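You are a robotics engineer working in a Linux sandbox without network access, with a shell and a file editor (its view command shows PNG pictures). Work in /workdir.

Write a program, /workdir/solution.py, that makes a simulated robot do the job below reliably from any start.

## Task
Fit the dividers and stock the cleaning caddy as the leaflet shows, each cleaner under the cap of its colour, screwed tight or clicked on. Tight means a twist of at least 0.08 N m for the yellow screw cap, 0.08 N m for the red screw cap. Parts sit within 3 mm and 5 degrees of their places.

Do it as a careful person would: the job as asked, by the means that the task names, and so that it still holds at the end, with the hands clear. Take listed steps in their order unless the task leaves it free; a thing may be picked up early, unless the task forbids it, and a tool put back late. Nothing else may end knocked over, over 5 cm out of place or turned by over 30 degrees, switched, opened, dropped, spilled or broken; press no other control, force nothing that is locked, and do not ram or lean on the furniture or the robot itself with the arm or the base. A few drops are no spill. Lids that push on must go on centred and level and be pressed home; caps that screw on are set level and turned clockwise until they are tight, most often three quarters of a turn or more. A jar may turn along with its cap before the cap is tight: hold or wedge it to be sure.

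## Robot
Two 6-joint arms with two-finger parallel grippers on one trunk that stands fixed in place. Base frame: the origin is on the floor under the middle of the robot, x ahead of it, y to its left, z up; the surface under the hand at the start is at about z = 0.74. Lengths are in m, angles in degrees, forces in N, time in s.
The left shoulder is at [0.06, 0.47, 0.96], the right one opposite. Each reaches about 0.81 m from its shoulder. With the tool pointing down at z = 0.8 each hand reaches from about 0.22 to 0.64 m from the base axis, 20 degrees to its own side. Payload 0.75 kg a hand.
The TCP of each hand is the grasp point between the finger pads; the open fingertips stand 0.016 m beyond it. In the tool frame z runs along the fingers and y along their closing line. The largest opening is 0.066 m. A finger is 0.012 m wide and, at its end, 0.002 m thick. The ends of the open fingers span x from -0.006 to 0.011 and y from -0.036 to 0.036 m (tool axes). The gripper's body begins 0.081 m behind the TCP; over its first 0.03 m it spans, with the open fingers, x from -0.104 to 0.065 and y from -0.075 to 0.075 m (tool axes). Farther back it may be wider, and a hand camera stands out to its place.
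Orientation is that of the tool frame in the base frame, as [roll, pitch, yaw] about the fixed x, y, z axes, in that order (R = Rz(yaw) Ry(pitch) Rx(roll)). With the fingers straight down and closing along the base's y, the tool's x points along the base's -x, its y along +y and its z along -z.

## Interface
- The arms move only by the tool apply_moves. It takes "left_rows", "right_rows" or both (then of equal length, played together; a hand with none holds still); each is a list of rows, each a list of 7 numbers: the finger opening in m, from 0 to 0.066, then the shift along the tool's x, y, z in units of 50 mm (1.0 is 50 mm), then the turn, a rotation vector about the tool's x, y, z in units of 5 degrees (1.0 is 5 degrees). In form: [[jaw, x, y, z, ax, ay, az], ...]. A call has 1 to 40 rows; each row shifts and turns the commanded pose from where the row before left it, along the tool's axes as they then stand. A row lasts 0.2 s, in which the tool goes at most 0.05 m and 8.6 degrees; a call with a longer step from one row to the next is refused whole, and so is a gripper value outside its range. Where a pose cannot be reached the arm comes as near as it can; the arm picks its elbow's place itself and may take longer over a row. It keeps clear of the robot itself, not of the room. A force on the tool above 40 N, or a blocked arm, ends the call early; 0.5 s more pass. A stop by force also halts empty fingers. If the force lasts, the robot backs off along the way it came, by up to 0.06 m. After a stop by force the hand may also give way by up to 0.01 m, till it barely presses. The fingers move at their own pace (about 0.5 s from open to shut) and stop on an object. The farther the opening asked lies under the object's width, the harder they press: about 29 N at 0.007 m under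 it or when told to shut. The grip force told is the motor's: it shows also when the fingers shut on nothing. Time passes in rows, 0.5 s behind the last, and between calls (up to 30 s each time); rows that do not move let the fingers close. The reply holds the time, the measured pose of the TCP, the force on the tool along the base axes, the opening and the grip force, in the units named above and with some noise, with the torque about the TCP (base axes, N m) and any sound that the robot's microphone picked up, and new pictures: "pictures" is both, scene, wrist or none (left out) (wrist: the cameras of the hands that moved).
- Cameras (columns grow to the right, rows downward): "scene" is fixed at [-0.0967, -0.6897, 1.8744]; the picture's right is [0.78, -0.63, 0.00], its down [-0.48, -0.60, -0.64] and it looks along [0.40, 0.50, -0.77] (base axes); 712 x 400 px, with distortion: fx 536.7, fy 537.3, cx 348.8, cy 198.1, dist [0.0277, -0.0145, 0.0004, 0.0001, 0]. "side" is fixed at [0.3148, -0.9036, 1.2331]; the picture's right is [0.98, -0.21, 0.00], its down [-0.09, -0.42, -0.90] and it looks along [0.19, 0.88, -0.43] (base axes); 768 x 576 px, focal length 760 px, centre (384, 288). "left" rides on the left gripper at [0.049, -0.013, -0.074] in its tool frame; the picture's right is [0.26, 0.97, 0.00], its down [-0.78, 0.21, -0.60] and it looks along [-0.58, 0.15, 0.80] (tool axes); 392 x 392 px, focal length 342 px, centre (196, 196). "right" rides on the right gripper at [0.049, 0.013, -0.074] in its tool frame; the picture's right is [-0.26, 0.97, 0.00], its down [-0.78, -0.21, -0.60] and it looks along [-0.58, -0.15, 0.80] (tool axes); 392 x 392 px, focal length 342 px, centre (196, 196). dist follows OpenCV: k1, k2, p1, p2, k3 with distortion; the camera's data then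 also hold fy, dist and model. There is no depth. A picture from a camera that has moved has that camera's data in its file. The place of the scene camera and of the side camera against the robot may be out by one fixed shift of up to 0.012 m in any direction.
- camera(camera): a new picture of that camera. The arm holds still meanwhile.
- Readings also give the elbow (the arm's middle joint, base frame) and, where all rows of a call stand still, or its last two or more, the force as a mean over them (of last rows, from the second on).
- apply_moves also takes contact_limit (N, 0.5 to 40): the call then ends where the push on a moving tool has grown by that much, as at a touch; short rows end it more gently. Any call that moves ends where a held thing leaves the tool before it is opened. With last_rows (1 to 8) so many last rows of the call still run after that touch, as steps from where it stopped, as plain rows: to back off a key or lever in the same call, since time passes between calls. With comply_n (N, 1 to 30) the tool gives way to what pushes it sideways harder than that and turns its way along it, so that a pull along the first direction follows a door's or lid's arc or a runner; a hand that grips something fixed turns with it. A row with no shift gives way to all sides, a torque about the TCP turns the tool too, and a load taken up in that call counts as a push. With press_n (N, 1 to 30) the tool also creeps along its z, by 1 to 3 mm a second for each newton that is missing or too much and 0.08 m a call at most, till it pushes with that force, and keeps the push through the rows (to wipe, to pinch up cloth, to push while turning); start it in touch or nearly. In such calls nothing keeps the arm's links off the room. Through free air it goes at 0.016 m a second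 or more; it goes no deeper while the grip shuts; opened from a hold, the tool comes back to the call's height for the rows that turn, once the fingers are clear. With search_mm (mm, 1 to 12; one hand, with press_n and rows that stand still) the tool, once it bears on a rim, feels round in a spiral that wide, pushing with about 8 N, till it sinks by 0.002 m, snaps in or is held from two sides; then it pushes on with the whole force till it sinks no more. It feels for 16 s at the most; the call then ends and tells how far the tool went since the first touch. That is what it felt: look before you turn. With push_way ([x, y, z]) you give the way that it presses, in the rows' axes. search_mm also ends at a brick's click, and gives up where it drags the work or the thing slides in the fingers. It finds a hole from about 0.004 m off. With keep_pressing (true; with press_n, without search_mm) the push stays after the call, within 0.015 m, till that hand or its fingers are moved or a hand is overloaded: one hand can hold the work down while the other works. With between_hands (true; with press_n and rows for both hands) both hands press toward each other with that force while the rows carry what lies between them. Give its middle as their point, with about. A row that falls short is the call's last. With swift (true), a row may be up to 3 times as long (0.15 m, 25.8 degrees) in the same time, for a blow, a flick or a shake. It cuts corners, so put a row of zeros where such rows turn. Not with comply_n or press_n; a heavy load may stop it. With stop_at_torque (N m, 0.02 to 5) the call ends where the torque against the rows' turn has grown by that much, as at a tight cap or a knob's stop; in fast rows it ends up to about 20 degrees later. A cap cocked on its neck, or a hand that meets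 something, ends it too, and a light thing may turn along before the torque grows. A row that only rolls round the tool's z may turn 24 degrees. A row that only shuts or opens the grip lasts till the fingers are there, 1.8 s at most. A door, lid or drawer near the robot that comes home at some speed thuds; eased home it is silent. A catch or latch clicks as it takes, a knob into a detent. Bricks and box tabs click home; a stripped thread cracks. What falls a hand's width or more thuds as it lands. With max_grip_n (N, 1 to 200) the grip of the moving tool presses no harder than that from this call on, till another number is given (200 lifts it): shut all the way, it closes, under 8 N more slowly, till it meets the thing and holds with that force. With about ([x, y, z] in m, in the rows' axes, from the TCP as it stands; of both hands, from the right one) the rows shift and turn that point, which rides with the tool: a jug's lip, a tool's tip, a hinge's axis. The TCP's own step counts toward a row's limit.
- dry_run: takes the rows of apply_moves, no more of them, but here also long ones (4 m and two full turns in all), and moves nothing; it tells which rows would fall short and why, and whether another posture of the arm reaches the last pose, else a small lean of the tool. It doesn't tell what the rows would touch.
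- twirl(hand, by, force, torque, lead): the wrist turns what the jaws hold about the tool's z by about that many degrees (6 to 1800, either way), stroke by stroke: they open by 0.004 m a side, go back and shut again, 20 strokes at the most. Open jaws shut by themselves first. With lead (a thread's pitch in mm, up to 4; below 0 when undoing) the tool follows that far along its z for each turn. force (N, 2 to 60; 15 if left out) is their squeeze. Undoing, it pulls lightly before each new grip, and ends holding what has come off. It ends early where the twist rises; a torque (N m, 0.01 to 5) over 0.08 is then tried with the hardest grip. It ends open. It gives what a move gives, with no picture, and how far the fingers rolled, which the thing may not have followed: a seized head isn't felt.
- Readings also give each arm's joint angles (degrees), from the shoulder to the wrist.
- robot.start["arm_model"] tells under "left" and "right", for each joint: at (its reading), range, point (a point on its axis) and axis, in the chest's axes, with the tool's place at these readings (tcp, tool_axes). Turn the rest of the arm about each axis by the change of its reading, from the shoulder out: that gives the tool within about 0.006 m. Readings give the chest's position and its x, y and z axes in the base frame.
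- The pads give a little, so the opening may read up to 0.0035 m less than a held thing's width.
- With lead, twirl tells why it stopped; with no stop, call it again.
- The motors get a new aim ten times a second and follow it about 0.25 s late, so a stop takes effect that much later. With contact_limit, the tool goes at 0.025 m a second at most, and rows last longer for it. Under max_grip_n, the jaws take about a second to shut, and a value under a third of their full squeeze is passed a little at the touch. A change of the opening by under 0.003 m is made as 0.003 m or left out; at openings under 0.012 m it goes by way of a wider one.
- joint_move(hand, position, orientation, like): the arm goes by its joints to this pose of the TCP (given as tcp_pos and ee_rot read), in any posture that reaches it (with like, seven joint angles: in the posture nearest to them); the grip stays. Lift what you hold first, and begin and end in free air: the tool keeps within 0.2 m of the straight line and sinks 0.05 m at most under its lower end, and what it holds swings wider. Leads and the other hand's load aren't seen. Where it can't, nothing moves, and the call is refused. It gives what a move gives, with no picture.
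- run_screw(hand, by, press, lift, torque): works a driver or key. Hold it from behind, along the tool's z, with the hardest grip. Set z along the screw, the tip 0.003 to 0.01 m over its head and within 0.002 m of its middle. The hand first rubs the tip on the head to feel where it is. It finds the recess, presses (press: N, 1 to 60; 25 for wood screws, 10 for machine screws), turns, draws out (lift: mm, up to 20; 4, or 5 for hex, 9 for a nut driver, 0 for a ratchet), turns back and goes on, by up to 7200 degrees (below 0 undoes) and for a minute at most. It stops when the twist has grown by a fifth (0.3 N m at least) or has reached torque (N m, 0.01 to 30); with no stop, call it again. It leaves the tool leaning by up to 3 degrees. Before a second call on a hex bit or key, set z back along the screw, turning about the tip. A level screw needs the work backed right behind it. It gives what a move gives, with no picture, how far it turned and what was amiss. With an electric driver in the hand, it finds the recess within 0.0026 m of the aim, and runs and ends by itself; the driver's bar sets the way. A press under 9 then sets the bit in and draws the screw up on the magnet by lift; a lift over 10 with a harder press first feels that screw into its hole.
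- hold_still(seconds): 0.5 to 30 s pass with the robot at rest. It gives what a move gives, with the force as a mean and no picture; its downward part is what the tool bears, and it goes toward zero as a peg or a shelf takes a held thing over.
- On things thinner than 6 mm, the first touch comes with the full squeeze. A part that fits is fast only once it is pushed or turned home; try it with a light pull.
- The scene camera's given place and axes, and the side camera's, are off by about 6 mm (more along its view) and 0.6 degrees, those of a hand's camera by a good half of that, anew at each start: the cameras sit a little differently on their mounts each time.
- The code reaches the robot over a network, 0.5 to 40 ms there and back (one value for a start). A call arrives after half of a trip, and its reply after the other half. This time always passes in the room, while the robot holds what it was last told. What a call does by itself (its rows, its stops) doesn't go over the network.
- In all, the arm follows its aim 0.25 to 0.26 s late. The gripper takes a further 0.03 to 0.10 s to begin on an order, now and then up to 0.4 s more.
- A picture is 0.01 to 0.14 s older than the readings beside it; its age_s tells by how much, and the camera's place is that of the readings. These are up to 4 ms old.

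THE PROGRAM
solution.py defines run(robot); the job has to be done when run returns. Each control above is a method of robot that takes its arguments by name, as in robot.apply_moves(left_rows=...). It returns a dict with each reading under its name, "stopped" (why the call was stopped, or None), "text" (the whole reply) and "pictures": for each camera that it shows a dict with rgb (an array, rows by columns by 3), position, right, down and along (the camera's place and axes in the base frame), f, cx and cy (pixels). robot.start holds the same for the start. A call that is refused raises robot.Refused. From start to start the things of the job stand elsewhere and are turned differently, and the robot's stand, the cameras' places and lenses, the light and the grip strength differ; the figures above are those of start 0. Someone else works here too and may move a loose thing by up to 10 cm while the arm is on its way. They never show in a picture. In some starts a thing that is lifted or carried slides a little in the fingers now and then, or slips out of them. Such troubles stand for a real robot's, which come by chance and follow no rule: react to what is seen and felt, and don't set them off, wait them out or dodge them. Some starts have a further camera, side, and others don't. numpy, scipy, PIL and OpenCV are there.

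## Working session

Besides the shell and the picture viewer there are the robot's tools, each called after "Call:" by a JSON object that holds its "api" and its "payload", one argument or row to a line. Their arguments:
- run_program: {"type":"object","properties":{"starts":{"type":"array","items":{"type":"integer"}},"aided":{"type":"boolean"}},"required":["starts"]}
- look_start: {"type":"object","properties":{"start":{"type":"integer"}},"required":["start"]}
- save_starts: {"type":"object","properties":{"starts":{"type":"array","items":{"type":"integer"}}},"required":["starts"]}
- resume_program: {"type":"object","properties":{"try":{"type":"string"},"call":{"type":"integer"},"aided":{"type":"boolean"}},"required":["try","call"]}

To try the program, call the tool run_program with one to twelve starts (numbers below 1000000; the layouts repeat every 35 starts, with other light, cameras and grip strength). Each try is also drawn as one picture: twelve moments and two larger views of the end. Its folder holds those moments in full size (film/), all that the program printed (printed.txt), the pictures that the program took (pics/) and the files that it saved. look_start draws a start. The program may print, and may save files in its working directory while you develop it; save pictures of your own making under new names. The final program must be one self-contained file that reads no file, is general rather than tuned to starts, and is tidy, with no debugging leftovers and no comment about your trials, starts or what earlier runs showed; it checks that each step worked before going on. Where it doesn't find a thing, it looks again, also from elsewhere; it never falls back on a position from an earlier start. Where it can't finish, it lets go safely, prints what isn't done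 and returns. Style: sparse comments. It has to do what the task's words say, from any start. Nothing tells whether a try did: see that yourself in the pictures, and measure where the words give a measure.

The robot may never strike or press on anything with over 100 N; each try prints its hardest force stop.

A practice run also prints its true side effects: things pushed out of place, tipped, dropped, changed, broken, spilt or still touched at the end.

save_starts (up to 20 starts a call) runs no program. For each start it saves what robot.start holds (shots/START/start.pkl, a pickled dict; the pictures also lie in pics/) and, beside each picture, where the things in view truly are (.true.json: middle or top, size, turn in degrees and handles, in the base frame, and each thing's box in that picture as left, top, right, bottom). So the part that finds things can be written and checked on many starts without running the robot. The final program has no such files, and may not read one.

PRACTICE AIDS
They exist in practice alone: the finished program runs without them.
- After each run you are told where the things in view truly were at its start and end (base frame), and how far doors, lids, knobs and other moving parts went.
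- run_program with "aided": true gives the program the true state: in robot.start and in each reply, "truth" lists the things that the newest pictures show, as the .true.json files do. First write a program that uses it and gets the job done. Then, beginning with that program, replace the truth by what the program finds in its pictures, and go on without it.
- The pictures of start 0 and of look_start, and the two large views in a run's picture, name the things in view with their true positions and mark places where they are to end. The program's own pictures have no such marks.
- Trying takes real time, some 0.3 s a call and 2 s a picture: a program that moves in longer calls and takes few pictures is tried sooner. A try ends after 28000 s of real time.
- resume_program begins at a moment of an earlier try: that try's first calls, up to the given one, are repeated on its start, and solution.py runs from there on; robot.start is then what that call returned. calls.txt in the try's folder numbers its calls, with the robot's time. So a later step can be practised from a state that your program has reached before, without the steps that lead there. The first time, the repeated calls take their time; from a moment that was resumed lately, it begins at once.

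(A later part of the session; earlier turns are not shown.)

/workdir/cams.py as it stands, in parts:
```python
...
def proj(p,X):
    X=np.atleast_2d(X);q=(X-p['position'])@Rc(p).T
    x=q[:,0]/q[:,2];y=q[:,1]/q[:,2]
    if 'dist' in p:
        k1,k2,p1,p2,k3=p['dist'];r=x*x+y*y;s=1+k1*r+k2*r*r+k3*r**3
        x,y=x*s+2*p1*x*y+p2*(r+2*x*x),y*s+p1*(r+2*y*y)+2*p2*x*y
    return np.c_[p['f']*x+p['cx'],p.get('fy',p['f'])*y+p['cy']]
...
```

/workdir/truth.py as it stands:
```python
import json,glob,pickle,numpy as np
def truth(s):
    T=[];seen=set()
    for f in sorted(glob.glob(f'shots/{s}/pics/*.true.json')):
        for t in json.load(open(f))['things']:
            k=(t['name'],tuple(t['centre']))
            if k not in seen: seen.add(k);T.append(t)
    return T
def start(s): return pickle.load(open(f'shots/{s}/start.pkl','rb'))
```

Call:
{"api": "run_program", "payload": {
  "starts": [0],
  "aided": true
}}

```text
start 0: the program ran to its end; ended at 78 s after 45 calls; force stops 0; side effects: none; picture: runs/003_start0/film.png
truly, at the start (base frame, m): cleaning caddy middle [0.539, -0.099, 0.771], turned 0.0 degrees; long divider middle [0.668, 0.17, 0.772], turned -90.0 degrees; short divider middle [0.628, 0.17, 0.772], turned -90.0 degrees; short divider middle [0.588, 0.17, 0.772], turned -90.0 degrees; yellow bottle middle [0.492, -0.455, 0.8], turned -90.0 degrees; blue can middle [0.492, -0.295, 0.807], turned -90.0 degrees; orange can middle [0.588, -0.375, 0.807], turned -90.0 degrees; green shaker middle [0.588, -0.455, 0.792], turned -90.0 degrees; purple shaker middle [0.588, -0.295, 0.792], turned -90.0 degrees; red bottle middle [0.492, -0.375, 0.8], turned -90.0 degrees; yellow screw cap middle [0.448, 0.17, 0.753],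 turned -90.0 degrees; blue spray cap middle [0.526, 0.092, 0.76], turned -90.0 degrees; orange spray cap middle [0.435, 0.338, 0.756], turned -67.0 degrees; green shaker lid middle [0.526, 0.17, 0.751], turned -90.0 degrees; purple shaker lid middle [0.448, 0.092, 0.751], turned -90.0 degrees; red screw cap middle [0.526, 0.248, 0.753], turned -90.0 degrees
truly, at the end (base frame, m): cleaning caddy middle [0.539, -0.099, 0.771], turned 0.0 degrees; long divider middle [0.668, 0.17, 0.772], turned -90.0 degrees; short divider middle [0.628, 0.17, 0.772], turned -90.0 degrees; short divider middle [0.588, 0.17, 0.772], turned -90.0 degrees; yellow bottle middle [0.492, -0.455, 0.8], turned -90.0 degrees; blue can middle [0.492, -0.295, 0.807], turned -90.0 degrees; orange can middle [0.588, -0.375, 0.807], turned -90.0 degrees; green shaker middle [0.588, -0.455, 0.792], turned -90.0 degrees; purple shaker middle [0.588, -0.295, 0.792], turned -90.0 degrees; red bottle middle [0.492, -0.375, 0.8], turned -90.0 degrees; yellow screw cap middle [0.448, 0.17, 0.753], turned -90.0 degrees; blue spray cap middle [0.526, 0.092, 0.76], turned -90.0 degrees; orange spray cap middle [0.435, 0.338, 0.756], turned -67.0 degrees; green shaker lid middle [0.526, 0.17, 0.751], turned -90.0 degrees; purple shaker lid middle [0.448, 0.092, 0.751], turned -90.0 degrees; red screw cap middle [0.526, 0.248, 0.753], turned -90.0 degrees
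3] [2.5, 1.8, -1.6] 0.066 None 43.8 1.3
25 right [ 0.348 -0.38   0.9  ] err mm [-41.7   0.7 -43.4] deg [  0.2 -18.   -0.3] [3.5, 1.9, -0.8] 0.066 None 44.9 1.7
26 right [ 0.348 -0.378  0.9  ] err mm [-41.8  -0.2 -43.2] deg [  0.2 -18.1  -0.3] [1.5, -0.2, -1.0] 0.066 None 46.0 1.2
27 right [ 0.348 -0.376  0.9  ] err mm [-42.8   0.3 -43.2] deg [  0.2 -18.2  -0.2] [0.3, -0.6, 0.0] 0.066 None 47.2 1.3
28 right [ 0.348 -0.374  0.9  ] err mm [-42.9  -0.1 -43.1] deg [  0.3 -18.3  -0.3] [-0.7, -0.6, 1.1] 0.066 None 48.4 1.2
29 right [ 0.348 -0.372  0.9  ] err mm [-43.6  -1.2 -43.3] deg [  0.3 -18.2  -0.3] [-1.9, -1.4, 0.5] 0.066 None 49.5 1.2
30 right [ 0.348 -0.37   0.9  ] err mm [-44.6  -1.3 -43.3] deg [  0.3 -18.2  -0.2] [-2.9, -0.9, 0.1] 0.066 None 50.7 1.7
31 right [ 0.348 -0.368  0.9  ] err mm [-43.9  -1.3 -43.1] deg [  0.3 -18.3  -0.2] [-1.8, -0.8, -0.7] 0.066 None 51.8 1.4
32 right [ 0.348 -0.368  0.902] err mm [-45.1  -1.1 -45.1] deg [  0.2 -18.   -0.2] [-0.3, -1.1, -1.1] 0.066 None 53.0 1.3
33 right [ 0.348 -0.368  0.904] err mm [-45.9  -1.8 -47.5] deg [ -0.  -17.7  -0.1] [1.0, -0.1, -3.5] 0.066 None 54.1 1.3
34 right [ 0.348 -0.368  0.906] err mm [-46.8  -1.7 -47.9] deg [ -0.1 -17.7  -0.1] [1.2, 0.3, -2.4] 0.066 None 55.2 1.2
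35 right [ 0.348 -0.368  0.908] err mm [-47.8  -1.2 -48.3] deg [ -0.1 -17.7  -0.1] [0.9, -0.8, -2.8] 0.066 None 56.4 1.6
36 right [ 0.348 -0.368  0.91 ] err mm [-48.4  -1.6 -48.2] deg [ -0.1 -17.7  -0.1] [0.2, -0.2, -3.3] 0.066 None 57.5 1.2
37 right [ 0.348 -0.368  0.912] err mm [-48.6  -1.8 -48.5] deg [ -0.1 -17.7  -0.1] [0.3, -0.3, -2.9] 0.066 None 58.7 1.2
38 right [ 0.36 -0.38  0.95] err mm [-61.3  -0.7 -46.4] deg [  0.1 -17.7  -0.1] [0.7, 0.4, -2.5] 0.0301 None 60.0 1.9
39 right [ 0.36 -0.38  0.95] err mm [-60.9  -0.6 -45.3] deg [ -0.1 -17.6   0.1] [-0.2, -0.5, -2.6] 0.0 None 61.8 2.3
40 left [0.42 0.17 0.88] err mm [-1.5  2.5  1.2] deg [0.1 0.5 0.1] [-3.2, 3.8, 0.4] 0.066 None 63.9 2.4
41 left [0.52 0.17 0.85] err mm [-0.1  0.6  1.2] deg [-0.1  0.2  0.1] [-6.5, 3.4, -0.8] 0.066 None 65.7 1.8
42 left [0.62 0.17 0.87] err mm [-45.3  -0.8  -8.9] deg [-0.2  0.5 40.5] [-4.3, 1.8, 1.0] 0.066 None 67.7 2.7
43 left [0.62 0.17 0.87] err mm [-45.1  -0.2 -15.9] deg [ 0.2  0.6 40.5] [3.6, -1.1, -0.9] 0.066 None 73.2 5.7
44 left [0.55 0.17 0.9 ] err mm [-29.5 -43.5 -22.4] deg [ 0.9  1.1 40.9] [9.1, -6.8, 0.2] 0.066 None 76.6 3.4
45 left [ 0.5 -0.1  0.9] err mm [ 30.  211.2  -8.7] deg [-0.2  0.3 40.6] [-2.7, 3.0, 0.4] 0.066 None 77.6 1.7
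```

```bash
cd /workdir; ls runs/003_start0 runs/003_start0/pics | head -30; head -60 runs/003_start0/printed.txt | cut -c1-260; python3 -c "
import pickle
L=pickle.load(open('runs/003_start0/log.pkl','rb'))
for i in (7,8,9,10,11,42,45): print(i,[l for l in L[i][2]['text'].split('\n') if not l.startswith(('left_','right_','chest'))], L[i][2][L[i][0]+'_joint angles'])
print(L[3][2].keys()); print(L[3][2]['truth'])
"
```

```text
runs/003_start0:
calls.txt
film
film.png
log.pkl
pics
printed.txt
solution.py

runs/003_start0/pics:
000_left.json
000_left.png
000_right.json
000_right.png
000_scene.json
000_scene.png
000_side.json
000_side.png
001_left.json
001_left.png
002_right.json
002_right.png
003_right.json
003_right.png
005_right.json
005_right.png
006_right.json
006_right.png
007_right.json
007_right.png
/workdir/runs/003_start0 ['.link', 'solution.py', 'printed.txt', 'pics'] True 2
['Refused', 'start']
1 left [0.36 0.25 1.  ] err mm [ 0.8 -1.  -2.1] deg [0.2 0.7 0.1] [3.9, -2.2, 0.9] 0.066 None 1.8 1.9
2 right [ 0.45 -0.1   0.95] err mm [-2.4 -0.4  1.3] deg [ 0.  -0.1 -0. ] [-5.2, -5.8, -1.4] 0.066 None 3.9 2.1
t: 3.9
left_tcp_pos: [0.3608, 0.249, 0.9979]
left_ee_rot: [179.8, -0.7, -179.9]
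left_contact_force: [4.2, -3.3, 0.9]
left_mean force: [3.94, -2.52, 1.41]
left_wrist_torque: [0.07, 0.1, 0.0]
left_grip_width: 0.066
left_grasp_force: 0.1
left_joint angles: [36.1, 4.1, 0.0, 96.9, 0.3, 79.7, 36.2]
left_elbow: [0.1251, 0.422, 1.255]
right_tcp_pos: [0.4476, -0.1004, 0.9513]
right_ee_rot: [180.0, 0.1, 180.0]
right_contact_force: [-5.2, -5.8, -1.4]
right_mean force: [-4.68, -4.3, -1.06]
right_wrist_torque: [0.08, -0.05, -0.01]
right_grip_width: 0.066
right_grasp_force: 0.1
right_joint angles: [43.6, 39.1, 0.0, 51.7, 0.0, 89.2, 43.6]
right_elbow: [0.2298, -0.3071, 1.1548]
right joints allow a turn about the tool's z of: [130.0, -210.0]
chest position: [-0.0, 0.0, 0.96]
chest axes: [[1.0, 0.0, 0.0], [0.0, 1.0, 0.0], [0.0, 0.0, 1.0]]
3 right [ 0.5  -0.1   0.88] err mm [-0.1  0.7  2.4] deg [-0.1  0.  -0.3] [-6.5, -5.6, 0.2] 0.066 None 5.5 1.5
4 right [ 0.58 -0.1   0.86] err mm [-56.4   1.   16.4] deg [-0.1  0.  -0.2] [-2.5, -1.8, 0.3] 0.066 None 6.4 1.2
5 right [ 0.54 -0.1   0.86] err mm [-57.9  -1.7   0. ] deg [-1.1  1.2 -0.3] [6.8, 5.9, -0.9] 0.066 None 9.7 2.9
6 right [ 0.54 -0.1   0.86] err mm [-57.9  -1.9   0.3] deg [-1.  1. -0.] [1.4, 0.4, -1.3] 0.066 None 15.3 4.6
7 right [ 0.54 -0.1   0.92] err mm [-56.8  -1.3   1.1] deg [-1.   1.  -0.3] [4.3, 3.4, -0.6] 0.066 None 18.6 3.3
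8 right [ 0.54 -0.1   0.92] err mm [-56.2  -1.1  15.5] deg [ -0.4 -18.5  -0.3] [-2.7, -1.1, 0.0] 0.066 None 19.6 1.1
9 right [0.6  0.   0.97] err mm [-76.4   0.9  20.5] deg [ -1.  -17.4   0.2] [3.3, 5.7, 1.1] 0.066 None 21.9 2.3
10 right [ 0.62 -0.15  0.94] err mm [-67.1   1.5  24.6] deg [ -0.9 -17.    0.1] [3.9, 3.0, -0.5] 0.066 None 24.1 2.2
11 right [ 0.45 -0.38  0.96] err mm [-66.2  -0.1 -17.2] deg [  0.3 -18.   -0.1] [3.2, 1.1, -1.3] 0.066 None 27.0 3.4
12 right [ 0.54 -0.38  0.94] err mm [-67.6  -1.   12.5] deg [  0.4 -18.   -0. ] [-2.7, -0.7, -1.1] 0.066 None 28.8 2.7
13 right [ 0.36 -0.38  0.9 ] err mm [-42.6  -0.1 -41. ] deg [  0.2 -17.9  -0.3] [3.5, 1.1, -0.9] 0.066 None 31.1 3.1
14 right [ 0.361 -0.38   0.9  ] err mm [-43.2   0.2 -40.8] deg [  0.3 -18.   -0.3] [0.4, 0.0, -0.2] 0.066 None 32.3 1.1
15 right [ 0.362 -0.38   0.9  ] err mm [-44.2   0.2 -40.8] deg [  0.2 -18.   -0.3] [0.2, 0.4, -2.3] 0.066 None 33.5 1.7
16 right [ 0.363 -0.38   0.9  ] err mm [-45.1  -0.2 -40.9] deg [  0.2 -18.    0. ] [-0.5, 0.0, -0.7] 0.066 None 34.6 1.2
17 right [ 0.364 -0.38   0.9  ] err mm [-45.3  -0.4 -40.5] deg [  0.2 -18.    0.1] [-1.7, -0.1, -1.0] 0.066 None 35.7 1.3
18 right [ 0.362 -0.38   0.9  ] err mm [-43.3  -0.4 -40.5] deg [  0.3 -18.   -0.2] [2.3, -0.1, -1.3] 0.066 None 36.9 1.3
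19 right [ 0.36 -0.38  0.9 ] err mm [-41.5   0.1 -40.3] deg [  0.2 -18.   -0.3] [2.2, 1.2, -0.3] 0.066 None 38.0 1.3
20 right [ 0.358 -0.38   0.9  ] err mm [-41.9  -0.1 -41.2] deg [  0.1 -17.9  -0.4] [2.5, 1.2, -1.3] 0.066 None 39.2 1.7
21 right [ 0.356 -0.38   0.9  ] err mm [-42.1  -0.2 -41.9] deg [  0.2 -17.9  -0.3] [2.2, 1.9, -0.3] 0.066 None 40.3 1.3
22 right [ 0.354 -0.38   0.9  ] err mm [-42.1   0.2 -42.7] deg [  0.2 -17.9  -0.3] [3.2, 0.9, -0.2] 0.066 None 41.5 1.3
23 right [ 0.352 -0.38   0.9  ] err mm [-41.8   0.9 -43.1] deg [  0.2 -17.9  -0.3] [2.9, 1.1, -0.8] 0.066 None 42.6 1.3
24 right [ 0.35 -0.38  0.9 ] err mm [-41.9   0.6 -43.2] deg [  0.2 -17.9  -0.3] [2.5, 1.8, -1.6] 0.066 None 43.8 1.3
25 right [ 0.348 -0.38   0.9  ] err mm [-41.7   0.7 -43.4] deg [  0.2 -18.   -0.3] [3.5, 1.9, -0.8] 0.066 None 44.9 1.7
26 right [ 0.348 -0.378  0.9  ] err mm [-41.8  -0.2 -43.2] deg [  0.2 -18.1  -0.3] [1.5, -0.2, -1.0] 0.066 None 46.0 1.2
27 right [ 0.348 -0.376  0.9  ] err mm [-42.8   0.3 -43.2] deg [  0.2 -18.2  -0.2] [0.3, -0.6, 0.0] 0.066 None 47.2 1.3
28 right [ 0.348 -0.374  0.9  ] err mm [-42.9  -0.1 -43.1] deg [  0.3 -18.3  -0.3] [-0.7, -0.6, 1.1] 0.066 None 48.4 1.2
29 right [ 0.348 -0.372  0.9  ] err mm [-43.6  -1.2 -43.3] deg [  0.3 -18.2  -0.3] [-1.9, -1.4, 0.5] 0.066 None 49.5 1.2
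30 right [ 0.348 -0.37   0.9  ] err mm [-44.6  -1.3 -43.3] deg [  0.3 -18.2  -0.2] [-2.9, -0.9, 0.1] 0.066 None 50.7 1.7
31 right [ 0.348 -0.368  0.9  ] err mm [-43.9  -1.3 -43.1] deg [  0.3 -18.3  -0.2] [-1.8, -0.8, -0.7] 0.066 None 51.8 1.4
32 right [ 0.348 -0.368  0.902] err mm [-45.1  -1.1 -45.1] deg [  0.2 -18.   -0.2] [-0.3, -1.1, -1.1] 0.066 None 53.0 1.3
33 right [ 0.348 -0.368  0.904] err mm [-45.9  -1.8 -47.5] deg [ -0.  -17.7  -0.1] [1.0, -0.1, -3.5] 0.066 None 54.1 1.3
34 right [ 0.348 -0.368  0.906] err mm [-46.8  -1.7 -47.9] deg [ -0.1 -17.7  -0.1] [1.2, 0.3, -2.4] 0.066 None 55.2 1.2
35 right [ 0.348 -0.368  0.908] err mm [-47.8  -1.2 -48.3] deg [ -0.1 -17.7  -0.1] [0.9, -0.8, -2.8] 0.066 None 56.4 1.6
36 right [ 0.348 -0.368  0.91 ] err mm [-48.4  -1.6 -48.2] deg [ -0.1 -17.7  -0.1] [0.2, -0.2, -3.3] 0.066 None 57.5 1.2
7 ['t: 18.6', "right joints allow a turn about the tool's z of: [130.0, -210.0]"] [41.1, 49.4, 0.0, 38.5, -0.1, 93.6, 41.3]
8 ['t: 19.6', 'right hand out of reach, approached as far as the arm can: row 2 (row 2: the arm is stretched; short by 0.001 m and 5.0 degrees)', "right joints allow a turn about the tool's z of: [130.0, -210.0]"] [39.6, 59.8, 0.0, 15.9, 4.3, 109.5, 41.2]
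9 ['t: 21.9', "right joints allow a turn about the tool's z of: [120.0, -230.0]"] [55.2, 56.5, 0.0, 21.5, -35.1, 77.7, 54.9]
10 ['t: 24.1', "right joints allow a turn about the tool's z of: [120.0, -230.0]"] [41.0, 30.0, 0.0, 72.7, -30.6, 52.5, 54.3]
11 ['t: 27.0', "right joints allow a turn about the tool's z of: [150.0, -190.0]"] [18.8, -9.7, 0.0, 126.1, -7.5, 46.7, 23.1]
42 ['t: 67.7', 'left hand out of reach, approached as far as the arm can: row 7 (row 7: the arm is stretched; short by 0.004 m and 3.0 degrees)', "left joints allow a turn about the tool's z of: [150.0, -190.0]"] [30.1, 66.7, 0.0, 16.3, 0.5, 97.2, -19.4]
45 ['t: 77.6', 'left hand out of reach, approached as far as the arm can: row 1 (row 1: joint 2 at its end (1 is at the shoulder); short by 0.011 m and 0.0 degrees)', "left joints allow a turn about the tool's z of: [250.0, -90.0]"] [37.2, 64.4, 0.0, 15.0, 0.4, 100.5, 77.8]
dict_keys(['stopped', 'text', 't', 'left_tcp_pos', 'left_ee_rot', 'left_contact_force', 'left_mean force', 'left_wrist_torque', 'left_grip_width', 'left_grasp_force', 'left_joint angles', 'left_elbow', 'right_tcp_pos', 'right_ee_rot', 'right_contact_force', 'right_mean force', 'right_wrist_torque', 'right_grip_width', 'right_grasp_force', 'right_joint angles', 'right_elbow', "right joints allow a turn about the tool's z of", 'chest position', 'chest axes', 'truth', 'pictures'])
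[{'name': 'cleaning caddy', 'centre': [0.539, -0.099, 0.771], 'size': [0.234, 0.139, 0.062], 'yaw': 0.0, 'tilt': 0, 'foot_top_z': [0.74, 0.802]}, {'name': 'long divider', 'centre': [0.668, 0.17, 0.772], 'size': [0.202, 0.003, 0.056], 'yaw': -90.0, 'tilt': 0, 'foot_top_z': [0.744, 0.8]}, {'name': 'short divider', 'centre': [0.628, 0.17, 0.772], 'size': [0.131, 0.003, 0.056], 'yaw': -90.0, 'tilt': 0, 'foot_top_z': [0.744, 0.8]}, {'name': 'short divider', 'centre': [0.588, 0.17, 0.772], 'size': [0.131, 0.003, 0.056], 'yaw': -90.0, 'tilt': 0, 'foot_top_z': [0.744, 0.8]}, {'name': 'yellow bottle', 'centre': [0.492, -0.455, 0.8], 'size': [0.054, 0.054, 0.112], 'yaw': -90.0, 'tilt': 0, 'foot_top_z': [0.744, 0.856]}, {'name': 'blue can', 'centre': [0.492, -0.295, 0.807], 'size': [0.05, 0.05, 0.126], 'yaw': -90.0, 'tilt': 0, 'foot_top_z': [0.744, 0.87]}, {'name': 'orange can', 'centre': [0.588, -0.375, 0.807], 'size': [0.05, 0.05, 0.126], 'yaw': -90.0, 'tilt': 0, 'foot_top_z': [0.744, 0.87]}, {'name': 'green shaker', 'centre': [0.588, -0.455, 0.792], 'size': [0.054, 0.054, 0.096], 'yaw': -90.0, 'tilt': 0, 'foot_top_z': [0.744, 0.84]}, {'name': 'purple shaker', 'centre': [0.588, -0.295, 0.792], 'size': [0.054, 0.054, 0.096], 'yaw': -90.0, 'tilt': 0, 'foot_top_z': [0.744, 0.84]}, {'name': 'red bottle', 'centre': [0.492, -0.375, 0.8], 'size': [0.054, 0.054, 0.112], 'yaw': -90.0, 'tilt': 0, 'foot_top_z': [0.744, 0.856]}, {'name': 'yellow screw cap', 'centre': [0.448, 0.17, 0.753], 'size': [0.036, 0.036, 0.019], 'yaw': -90.0, 'tilt': 0, 'foot_top_z': [0.744, 0.763]}, {'name': 'blue spray cap', 'centre': [0.526, 0.092, 0.76], 'size': [0.05, 0.05, 0.032], 'yaw': -90.0, 'tilt': 0, 'foot_top_z': [0.744, 0.776]}, {'name': 'orange spray cap', 'centre': [0.435, 0.338, 0.756], 'size': [0.05,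 0.05, 0.032], 'yaw': -67.0, 'tilt': 0, 'foot_top_z': [0.74, 0.772]}, {'name': 'green shaker lid', 'centre': [0.526, 0.17, 0.751], 'size': [0.055, 0.055, 0.015], 'yaw': -90.0, 'tilt': 0, 'foot_top_z': [0.744, 0.759]}, {'name': 'purple shaker lid', 'centre': [0.448, 0.092, 0.751], 'size': [0.055, 0.055, 0.015], 'yaw': -90.0, 'tilt': 0, 'foot_top_z': [0.744, 0.759]}, {'name': 'red screw cap', 'centre': [0.526, 0.248, 0.753], 'size': [0.036, 0.036, 0.019], 'yaw': -90.0, 'tilt': 0, 'foot_top_z': [0.744, 0.763]}]
```

```bash
cd /workdir; cat > mont.py <<'E'
import sys
from PIL import Image, ImageDraw
def mont(files,out,cols=3,scale=1.0,crop=None):
    ims=[f if isinstance(f,Image.Image) else Image.open(f).convert('RGB') for f in files]
    if crop: ims=[i.crop(crop) for i in ims]
    ims=[i.resize((int(i.width*scale),int(i.height*scale)),Image.BICUBIC) for i in ims]
    w=max(i.width for i in ims);h=max(i.height for i in ims)
    W=Image.new('RGB',(w*min(cols,len(ims)),h*((len(ims)+cols-1)//cols)))
    for k,(i,f) in enumerate(zip(ims,files)):
        if isinstance(f,str): ImageDraw.Draw(i).text((3,3),f.split('/')[-1],fill=(255,0,255))
        W.paste(i,(w*(k%cols),h*(k//cols)))
    W.save(out)
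if __name__=='__main__':
    import glob
    d=sys.argv[1];cols=int(sys.argv[2]);sc=float(sys.argv[3])
    fs=[f for a in sys.argv[4:] for f in sorted(glob.glob(f'{d}/pics/{a}*.png'))]
    mont(fs,'v/m.png',cols,sc)
E
ls runs/003_start0/pics/*.png | xargs -n1 basename | tr '\n' ' '; python3 mont.py runs/003_start0 3 1.5 003 005 007 010 012 042
```

```text
000_left.png 000_right.png 000_scene.png 000_side.png 001_left.png 002_right.png 003_right.png 005_right.png 006_right.png 007_right.png 009_right.png 010_right.png 011_right.png 013_right.png 014_right.png 016_right.png 017_right.png 047_right.png 048_right.png 050_left.png 051_left.png 052_left.png 054_left.png 056_left.png 057_left.png 057_scene.png 
```

View /workdir/v/m.png

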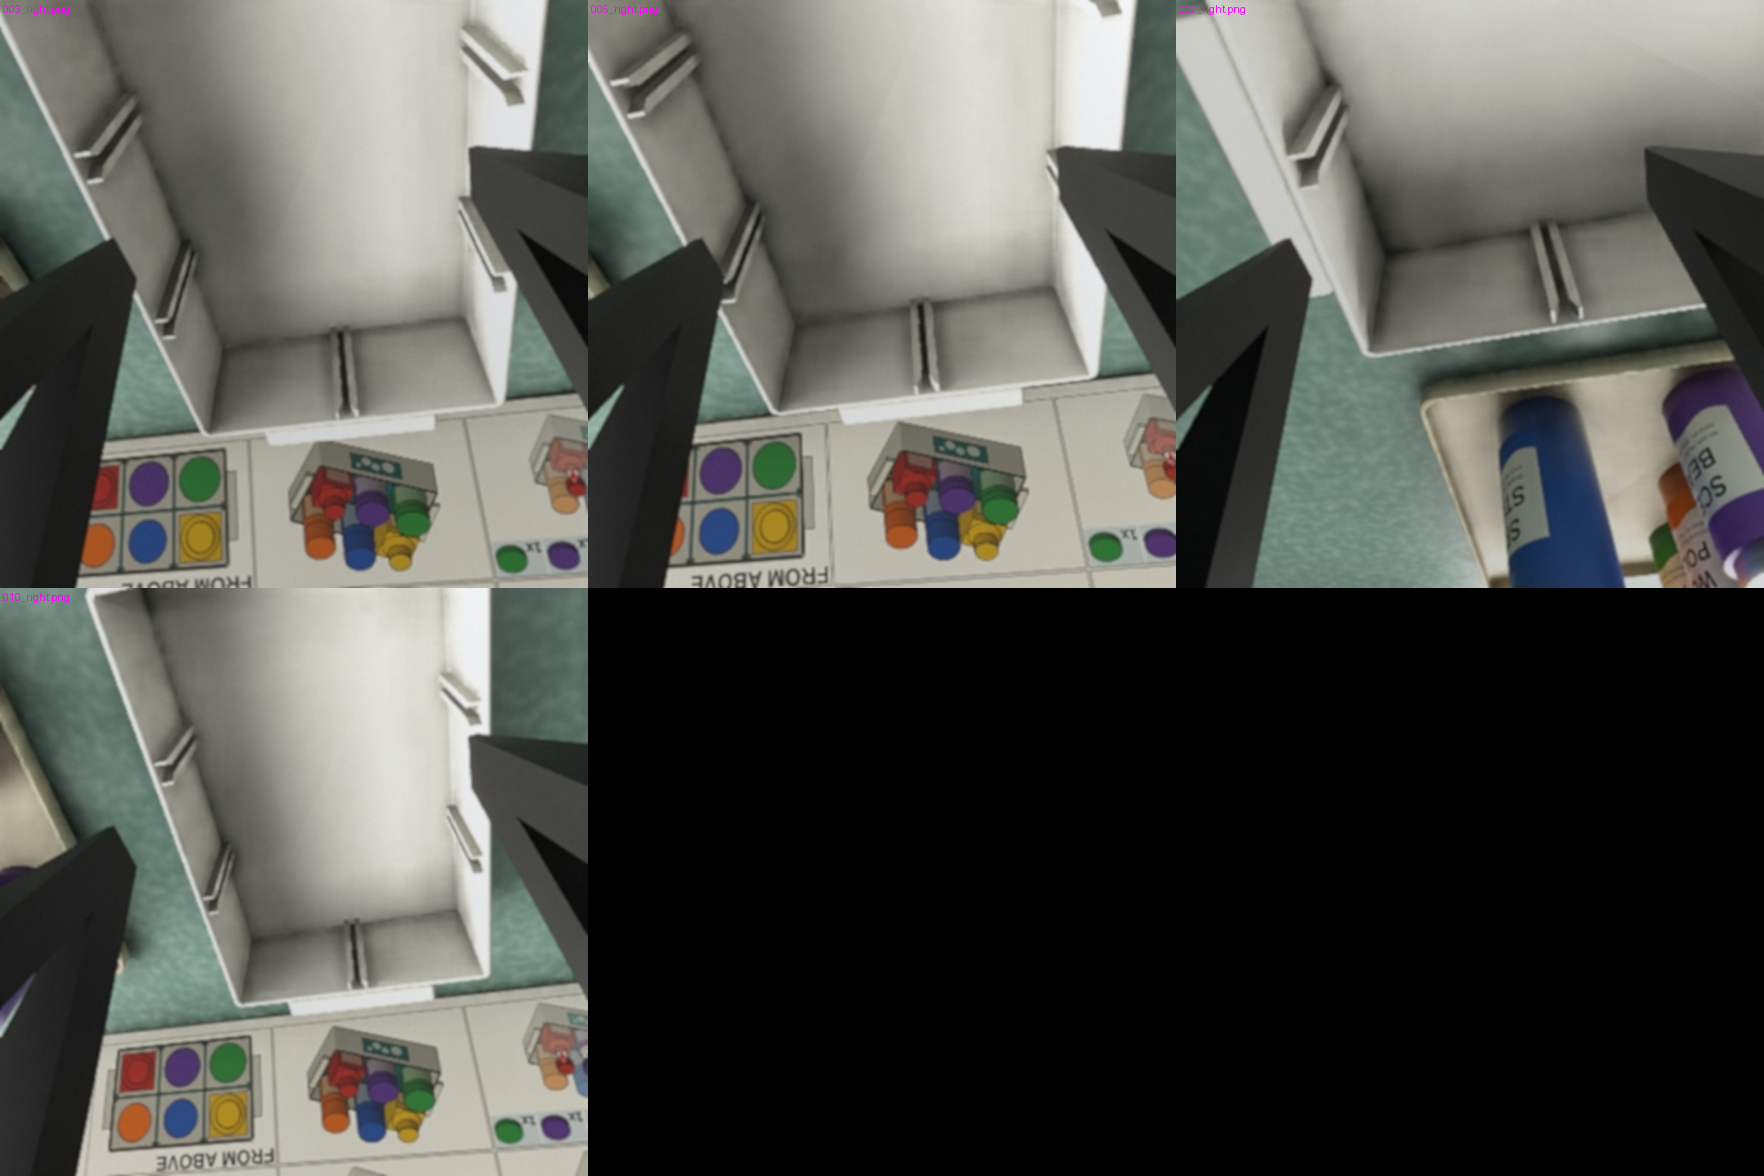

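```bash
cd /workdir; python3 mont.py runs/003_start0 3 1.4 013 016 048 050 051 052
```

```text
(no output)
```

View /workdir/v/m.png

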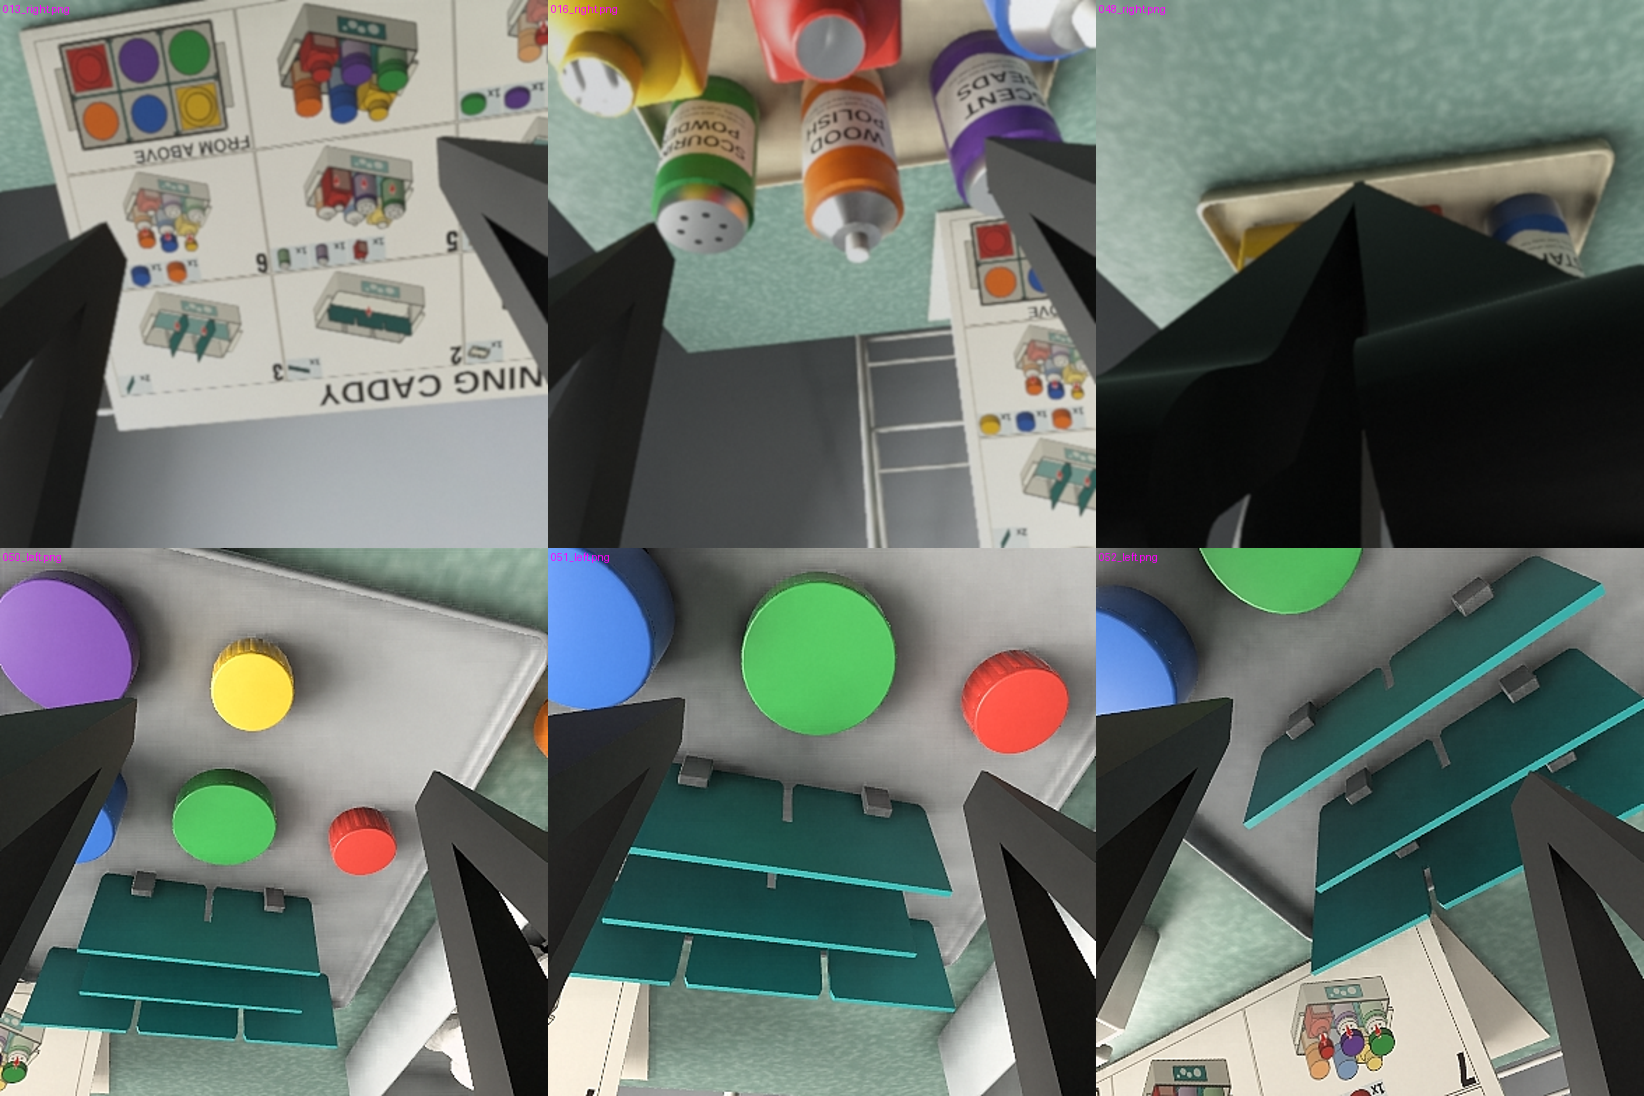

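```bash
cd /workdir; cat > top.py <<'E'
from truth import *;from cams import *
from PIL import Image
def top(p,z=0.745,res=0.002):
    xs=np.arange(1.0,0.15,-res);ys=np.arange(0.65,-0.7,-res)
    g=np.stack([*np.meshgrid(xs,ys,indexing='ij'),np.full((len(xs),len(ys)),z)],-1)
    m=proj(p,g.reshape(-1,3)).reshape(len(xs),len(ys),2).astype(np.float32)-.5
    im=cv2.remap(p['rgb'],m[...,0],m[...,1],cv2.INTER_CUBIC)
    f=lambda x,y:(int((0.65-y)/res),int((1.0-x)/res))
    for x in np.arange(0.2,1,0.1): cv2.line(im,f(x,1),f(x,-1),(255,255,0),1);cv2.putText(im,'%.1f'%x,f(x,0.65),0,0.4,(255,0,0))
    for y in np.arange(-0.6,0.65,0.1): cv2.line(im,f(0,y),f(1,y),(255,255,0),1);cv2.putText(im,'%.1f'%y,f(0.16,y),0,0.4,(255,0,0))
    for s in(1,-1): cv2.circle(im,f(0.06,s*0.47),int(0.585/res),(255,0,0),1)
    return im
if __name__=='__main__':
    Image.fromarray(np.vstack([np.hstack([top(start(s)['pictures']['scene']) for s in r]) for r in((0,5),(15,27))])).save('v/m.png')
E
python3 top.py
```

```text
(no output)
```

View /workdir/v/m.png

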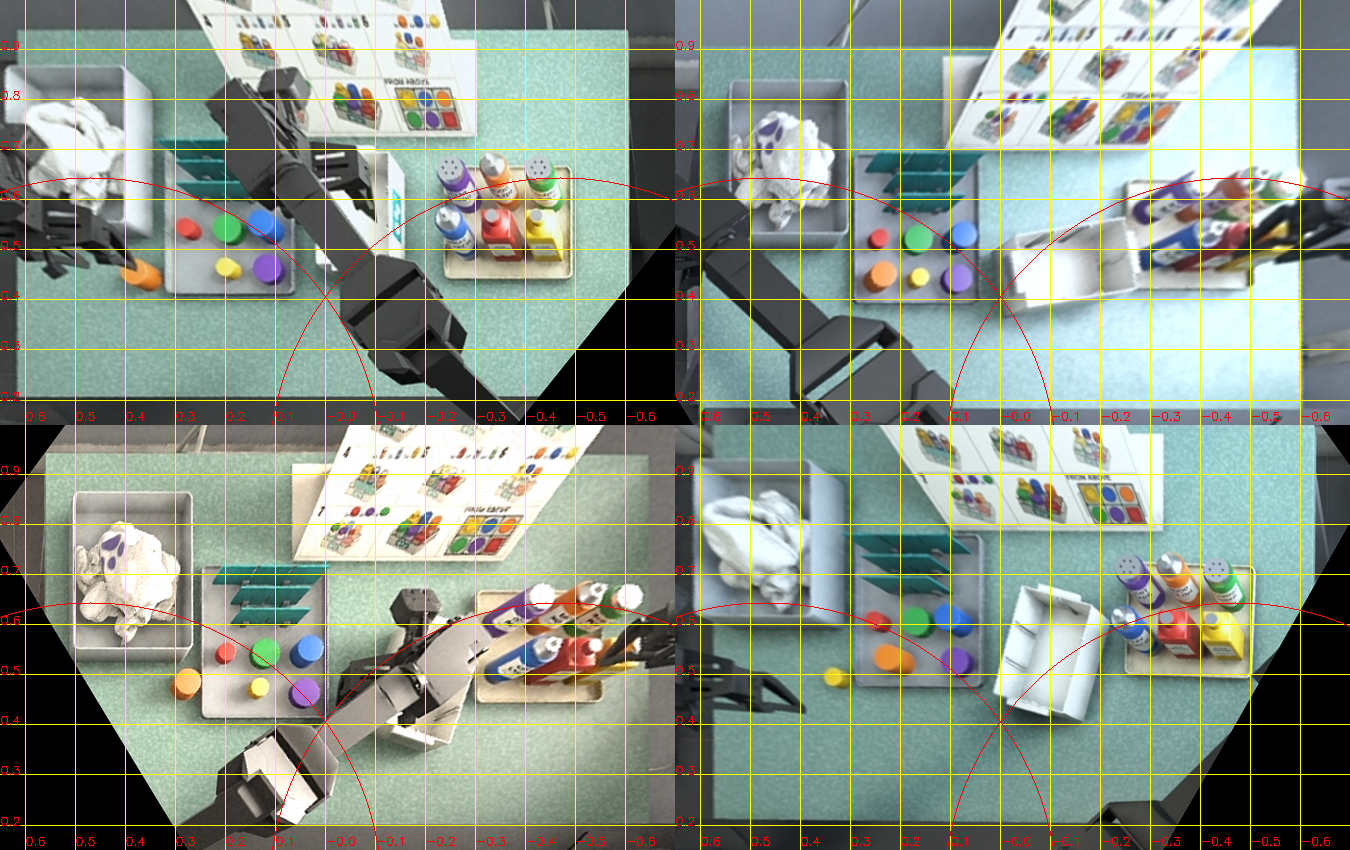

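```bash
cd /workdir
cat > kin.py <<'E'
import numpy as np
from scipy.spatial.transform import Rotation as Ro
def rot(v): return Ro.from_rotvec(v).as_matrix()
def logm(R): return Ro.from_matrix(R).as_rotvec()
def Rx(a): c,s=np.cos(a),np.sin(a);return np.array([[1,0,0],[0,c,-s],[0,s,c]])
def Ry(a): c,s=np.cos(a),np.sin(a);return np.array([[c,0,s],[0,1,0],[-s,0,c]])
def Rz(a): c,s=np.cos(a),np.sin(a);return np.array([[c,-s,0],[s,c,0],[0,0,1]])
SG={'left':-1,'right':1}
L3=0.1997
def shoulder(h): return np.array([0.06,-0.47*SG[h],0.96])
def chain(h,q):
    s=SG[h];R=Rz(s*q[0]);p=shoulder(h);P=[p,p];A=[np.array([0,0,s*1.]),R[:,1]]
    R=R@Ry(q[1]);p=p+R@[0.06,0,0.3];P.append(p);A.append(R[:,1])
    R=R@Ry(q[2]-np.pi/2);p=p+R@[0.3,0,0];P+=[p,p,p];A.append(s*R[:,0])
    R=R@Rx(s*q[3]);A.append(R[:,1]);R=R@Ry(q[4]);A.append(s*R[:,0]);R=R@Rx(s*q[5])
    return p+L3*R[:,0],R@Ry(np.pi/2),np.array(P),np.array(A)
def ik(h,p,R):
    s=SG[h];w=p-L3*R[:,2]-shoulder(h);r=np.hypot(w[0],w[1]);d=np.linalg.norm(w);a=np.hypot(.06,.3)
    if d>a+.3: return None
    y=np.arctan2(w[1],w[0]);o=np.arctan2(.06,.3)
    q2=np.arctan2(r,w[2])-np.arccos((a*a+d*d-.09)/(2*a*d))-o
    q3=np.pi-np.arccos((a*a+.09-d*d)/(.6*a))+o
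    M=(Rz(y)@Ry(q2+q3-np.pi/2)).T@R@Ry(-np.pi/2)
    q5=np.arccos(np.clip(M[0,0],-1,1));q4=np.arctan2(M[1,0],-M[2,0]);q6=np.arctan2(M[0,1],M[0,2])
    return np.array([s*y,q2,q3,s*q4,q5,s*q6])
def joints(r,h): return np.radians(np.array(r[h+'_joint angles'])[[0,1,3,4,5,6]])
def pose(r,h): return np.array(r[h+'_tcp_pos']),Ro.from_euler('xyz',r[h+'_ee_rot'],degrees=True).as_matrix()
def down(yaw=0,lean=0,to=0):
    t=np.radians(to);return rot(np.radians(lean)*np.array([np.sin(t),-np.cos(t),0]))@Rz(np.radians(yaw))@np.diag([-1.,1,-1])
E
python3 -c "
from kin import *;import pickle
np.set_printoptions(precision=2,suppress=True,linewidth=200)
L=pickle.load(open('runs/003_start0/log.pkl','rb'))
for h,c,r in L[1:13]+L[40:]:
    q=joints(r,h);p,R,_,_=chain(h,q);pm,Rm=pose(r,h)
    pc=r['pictures'][h];C=np.array([pc['right'],pc['down'],pc['along']])
    print(h,np.degrees(q),(pm-p)@R*1000,np.degrees(logm(R.T@Rm)),np.degrees(ik(h,pm,Rm)-q),(pc['position']-pm)@Rm*1000,(C@Rm)[2]*100,(C@Rm)[0]*100)
"
cat > dev.py <<'E'
import numpy as np,pickle,time
from kin import *
class Dev:
    def __init__(s,robot):
        s.robot=robot;s.r=robot.start;s.cmd={h:pose(s.r,h) for h in SG};s.jaw={h:s.r[h+'_grip_width'] for h in SG};s.L=[('start',None,s.r)]
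    def rows(s,h,p,R,v):
        p0,R0=s.cmd[h];rv=logm(R0.T@R)
        n=int(max(1,np.ceil(np.linalg.norm(p-p0)/v),np.ceil(np.degrees(np.linalg.norm(rv))/8)));rows=[];Rk=R0
        for k in range(n):
            rows.append([s.jaw[h],*(Rk.T@(p-p0)/n/0.05),*(np.degrees(rv)/n/5)]);Rk=Rk@rot(rv/n)
        return rows
    def go(s,h,p,R,jaw=None,pic=None,hold=0,v=0.03,**kw):
        p=np.array(p,float)
        if jaw is not None: s.jaw[h]=jaw
        q=ik(h,p,R)
        if q is None or q[2]<np.radians(20): print('unreachable',h,p);return
        rows=s.rows(h,p,R,v)+[[s.jaw[h],0,0,0,0,0,0]]*hold;t=time.time()
        r=s.r=s.robot.apply_moves(**{h+'_rows':[[float(x) for x in w] for w in rows]},**({'pictures':pic} if pic else {}),**kw)
        pm,Rm=pose(r,h);odd=[l for l in r['text'].split('\n') if not l.startswith(('left_','right_','chest','t:')) and 'joints allow' not in l]
        s.cmd[h]=(pm,Rm) if r['stopped'] or 'out of reach' in r['text'] else (p,R)
        print(len(s.L),h[0],np.round(p,3),'e',np.round((pm-p)*1000,1),np.round(np.degrees(logm(Rm@R.T)),1),'F',r[h+'_contact_force'],r[h+'_grip_width'],r[h+'_grasp_force'],r['stopped'],odd,r['t'],round(time.time()-t,1))
        s.L.append((h,(p,R),r));return r
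    def save(s): pickle.dump(s.L,open('log.pkl','wb'))
E
cat > solution.py <<'E'
import sys; sys.path.insert(0,'/workdir')
from dev import *
def run(robot):
    D=Dev(robot);go=D.go
    c=[t for t in robot.start['truth'] if 'caddy' in t['name']][0];x,y,_=c['centre'];yaw=c['yaw']
    go('left',[0.36,0.35,1.0],down())
    a=np.radians(yaw);g=np.array([x,y])+0.068*np.array([np.sin(a),-np.cos(a)])
    go('right',[*g,0.90],down(yaw),jaw=0.04,pic='both')
    go('right',[*g,0.83],down(yaw),pic='both')
    go('right',[*g,0.792],down(yaw),v=0.01,pic='both')
    go('right',[*g,0.792],down(yaw),jaw=0,hold=3,pic='both')
    go('right',[*g,0.83],down(yaw),v=0.01,pic='both')
    go('right',[0.36,-0.15,0.83],down(yaw),v=0.02,pic='both')
    go('right',[0.37,-0.05,0.83],down(90),v=0.02,pic='both')
    go('right',[0.37,-0.05,0.793],down(90),v=0.01,pic='both')
    go('right',[0.37,-0.05,0.793],down(90),jaw=0.03,hold=2)
    go('right',[0.37,-0.05,0.9],down(90),jaw=0.03,pic='both')
    go('right',[0.30,-0.2,0.95],down(0),jaw=0.066,pic='both')
    D.save()
E
```

```text
left [36.1  4.1 96.9  0.3 79.7 36.2] [ 0.25 -0.2   0.12] [-0.02 -0.04  0.06] [ 0.07 -0.02  0.05 -0.04 -0.05  0.02] [ 47.93 -14.16 -73.87] [-57.63  15.46  80.26] [25.77 96.63 -0.11]
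right [43.6 39.1 51.7  0.  89.2 43.6] [ 0.37  0.15 -0.22] [-0.  -0.1  0. ] [ 0.06 -0.12  0.17 -0.07 -0.13  0.07] [ 47.87  12.8  -74.58] [-57.58 -15.08  80.35] [-25.53  96.69  -0.15]
right [40.1 53.1 38.8  0.  88.2 40.3] [0.25 0.06 0.1 ] [ 0.04 -0.08  0.1 ] [ 0.05 -0.11  0.23 -0.08 -0.15  0.15] [ 48.07  12.52 -74.82] [-57.59 -14.97  80.37] [-25.37  96.72  -0.17]
right [38.7 65.5 15.8  0.  98.9 38.8] [-0.24 -0.22 -0.91] [-0.03 -0.16  0.1 ] [-0.   -0.62  1.06 -0.08 -0.58  0.08] [ 48.05  12.8  -74.72] [-57.61 -15.01  80.35] [-25.45  96.71  -0.18]
right [ 41.1  50.4  48.2  -0.1  82.9 -48.6] [0.09 0.71 0.52] [-0.14  0.03  0.02] [ 0.02 -0.03  0.15  0.07  0.    0.03] [ 48.31  12.72 -74.74] [-57.86 -15.17  80.14] [-25.47  96.71  -0.09]
right [ 41.1  50.2  48.6  -0.1  82.6 131.1] [-0.08 -0.48  0.11] [ 0.01 -0.    0.02] [ 0.02 -0.11  0.23  0.   -0.11  0.05] [ 48.    12.8  -74.88] [-57.61 -15.28  80.3 ] [-25.44  96.72   0.16]
right [41.1 49.4 38.5 -0.1 93.6 41.3] [ 0.08 -0.09 -0.06] [-0.07 -0.06  0.09] [-0.01 -0.17  0.31  0.01 -0.23  0.08] [ 47.98  12.75 -74.81] [-57.59 -15.07  80.34] [-25.38  96.73  -0.04]
right [ 39.6  59.8  15.9   4.3 109.5  41.2] [ 0.26 -0.17 -0.69] [ 0.04 -0.12  0.04] [ 0.04 -0.61  1.06 -0.13 -0.52  0.  ] [ 47.85  12.64 -74.73] [-57.57 -15.    80.38] [-25.46  96.7   -0.18]
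right [ 55.2  56.5  21.5 -35.1  77.7  54.9] [ 0.35 -0.07 -0.16] [-0.02  0.05 -0.05] [ 0.01 -0.25  0.5   0.02 -0.18  0.09] [ 48.    13.08 -74.5 ] [-57.65 -15.17  80.29] [-25.65  96.65  -0.15]
right [ 41.   30.   72.7 -30.6  52.5  54.3] [-0.15 -0.28 -0.51] [-0.04 -0.15  0.04] [ 0.01 -0.16  0.23 -0.15 -0.18  0.16] [ 47.95  12.94 -74.96] [-57.56 -15.12  80.37] [-25.54  96.69  -0.1 ]
right [ 18.8  -9.7 126.1  -7.5  46.7  23.1] [ 0.19 -0.39 -0.41] [-0.   -0.04  0.09] [-0.05 -0.13  0.07  0.01  0.02  0.03] [ 48.02  13.17 -74.52] [-57.66 -14.99  80.31] [-25.44  96.71  -0.22]
right [ 14.    4.5 107.3  -5.1  50.7  16.7] [0.71 0.19 0.37] [-0.01  0.03 -0.04] [ 0.04 -0.03  0.15 -0.   -0.09  0.01] [ 47.83  12.7  -74.76] [-57.68 -15.11  80.28] [-25.52  96.69  -0.15]
left [39.6 27.5 85.6  0.3 67.3 39.5] [ 0.18  0.47 -0.19] [-0.06  0.02 -0.08] [-0.02 -0.06  0.07 -0.04  0.05  0.08] [ 47.87 -14.39 -74.01] [-57.63  15.45  80.25] [25.73 96.64 -0.14]
left [33.  46.4 57.6  0.3 76.1 33. ] [ 0.29  0.66 -0.04] [-0.09 -0.04 -0.03] [-0.01 -0.14  0.26 -0.1  -0.1   0.05] [ 47.88 -14.65 -74.01] [-57.53  15.47  80.32] [25.8  96.61 -0.13]
left [ 30.1  66.7  16.3   0.5  97.2 -19.4] [ 0.05 -0.43 -0.67] [-0.03 -0.02 -0.06] [ 0.04 -0.44  0.76 -0.02 -0.35  0.1 ] [ 47.72 -14.33 -73.98] [-57.56  15.35  80.32] [25.71 96.64 -0.03]
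left [ 30.1  67.4  16.2   0.3  96.9 160.6] [-0.22  0.56 -0.45] [-0.05 -0.03 -0.04] [ 0.03 -0.38  0.68  0.04 -0.26  0.07] [ 47.95 -14.38 -73.96] [-57.85  15.27  80.13] [25.67 96.64  0.12]
left [36.6 54.7 36.7  0.4 89.9 77.4] [-0.1   0.43 -0.18] [-0.02  0.03 -0.09] [-0.03 -0.14  0.23  0.02 -0.07  0.06] [ 47.75 -14.37 -73.74] [-57.73  15.47  80.17] [25.66 96.66 -0.18]
left [ 37.2  64.4  15.    0.4 100.5  77.8] [ 0.34  0.34 -0.29] [-0.08  0.04 -0.07] [ 0.02 -0.13  0.21  0.02  0.01  0.1 ] [ 47.78 -14.55 -74.04] [-57.73  15.44  80.17] [25.73 96.63 -0.09]
```

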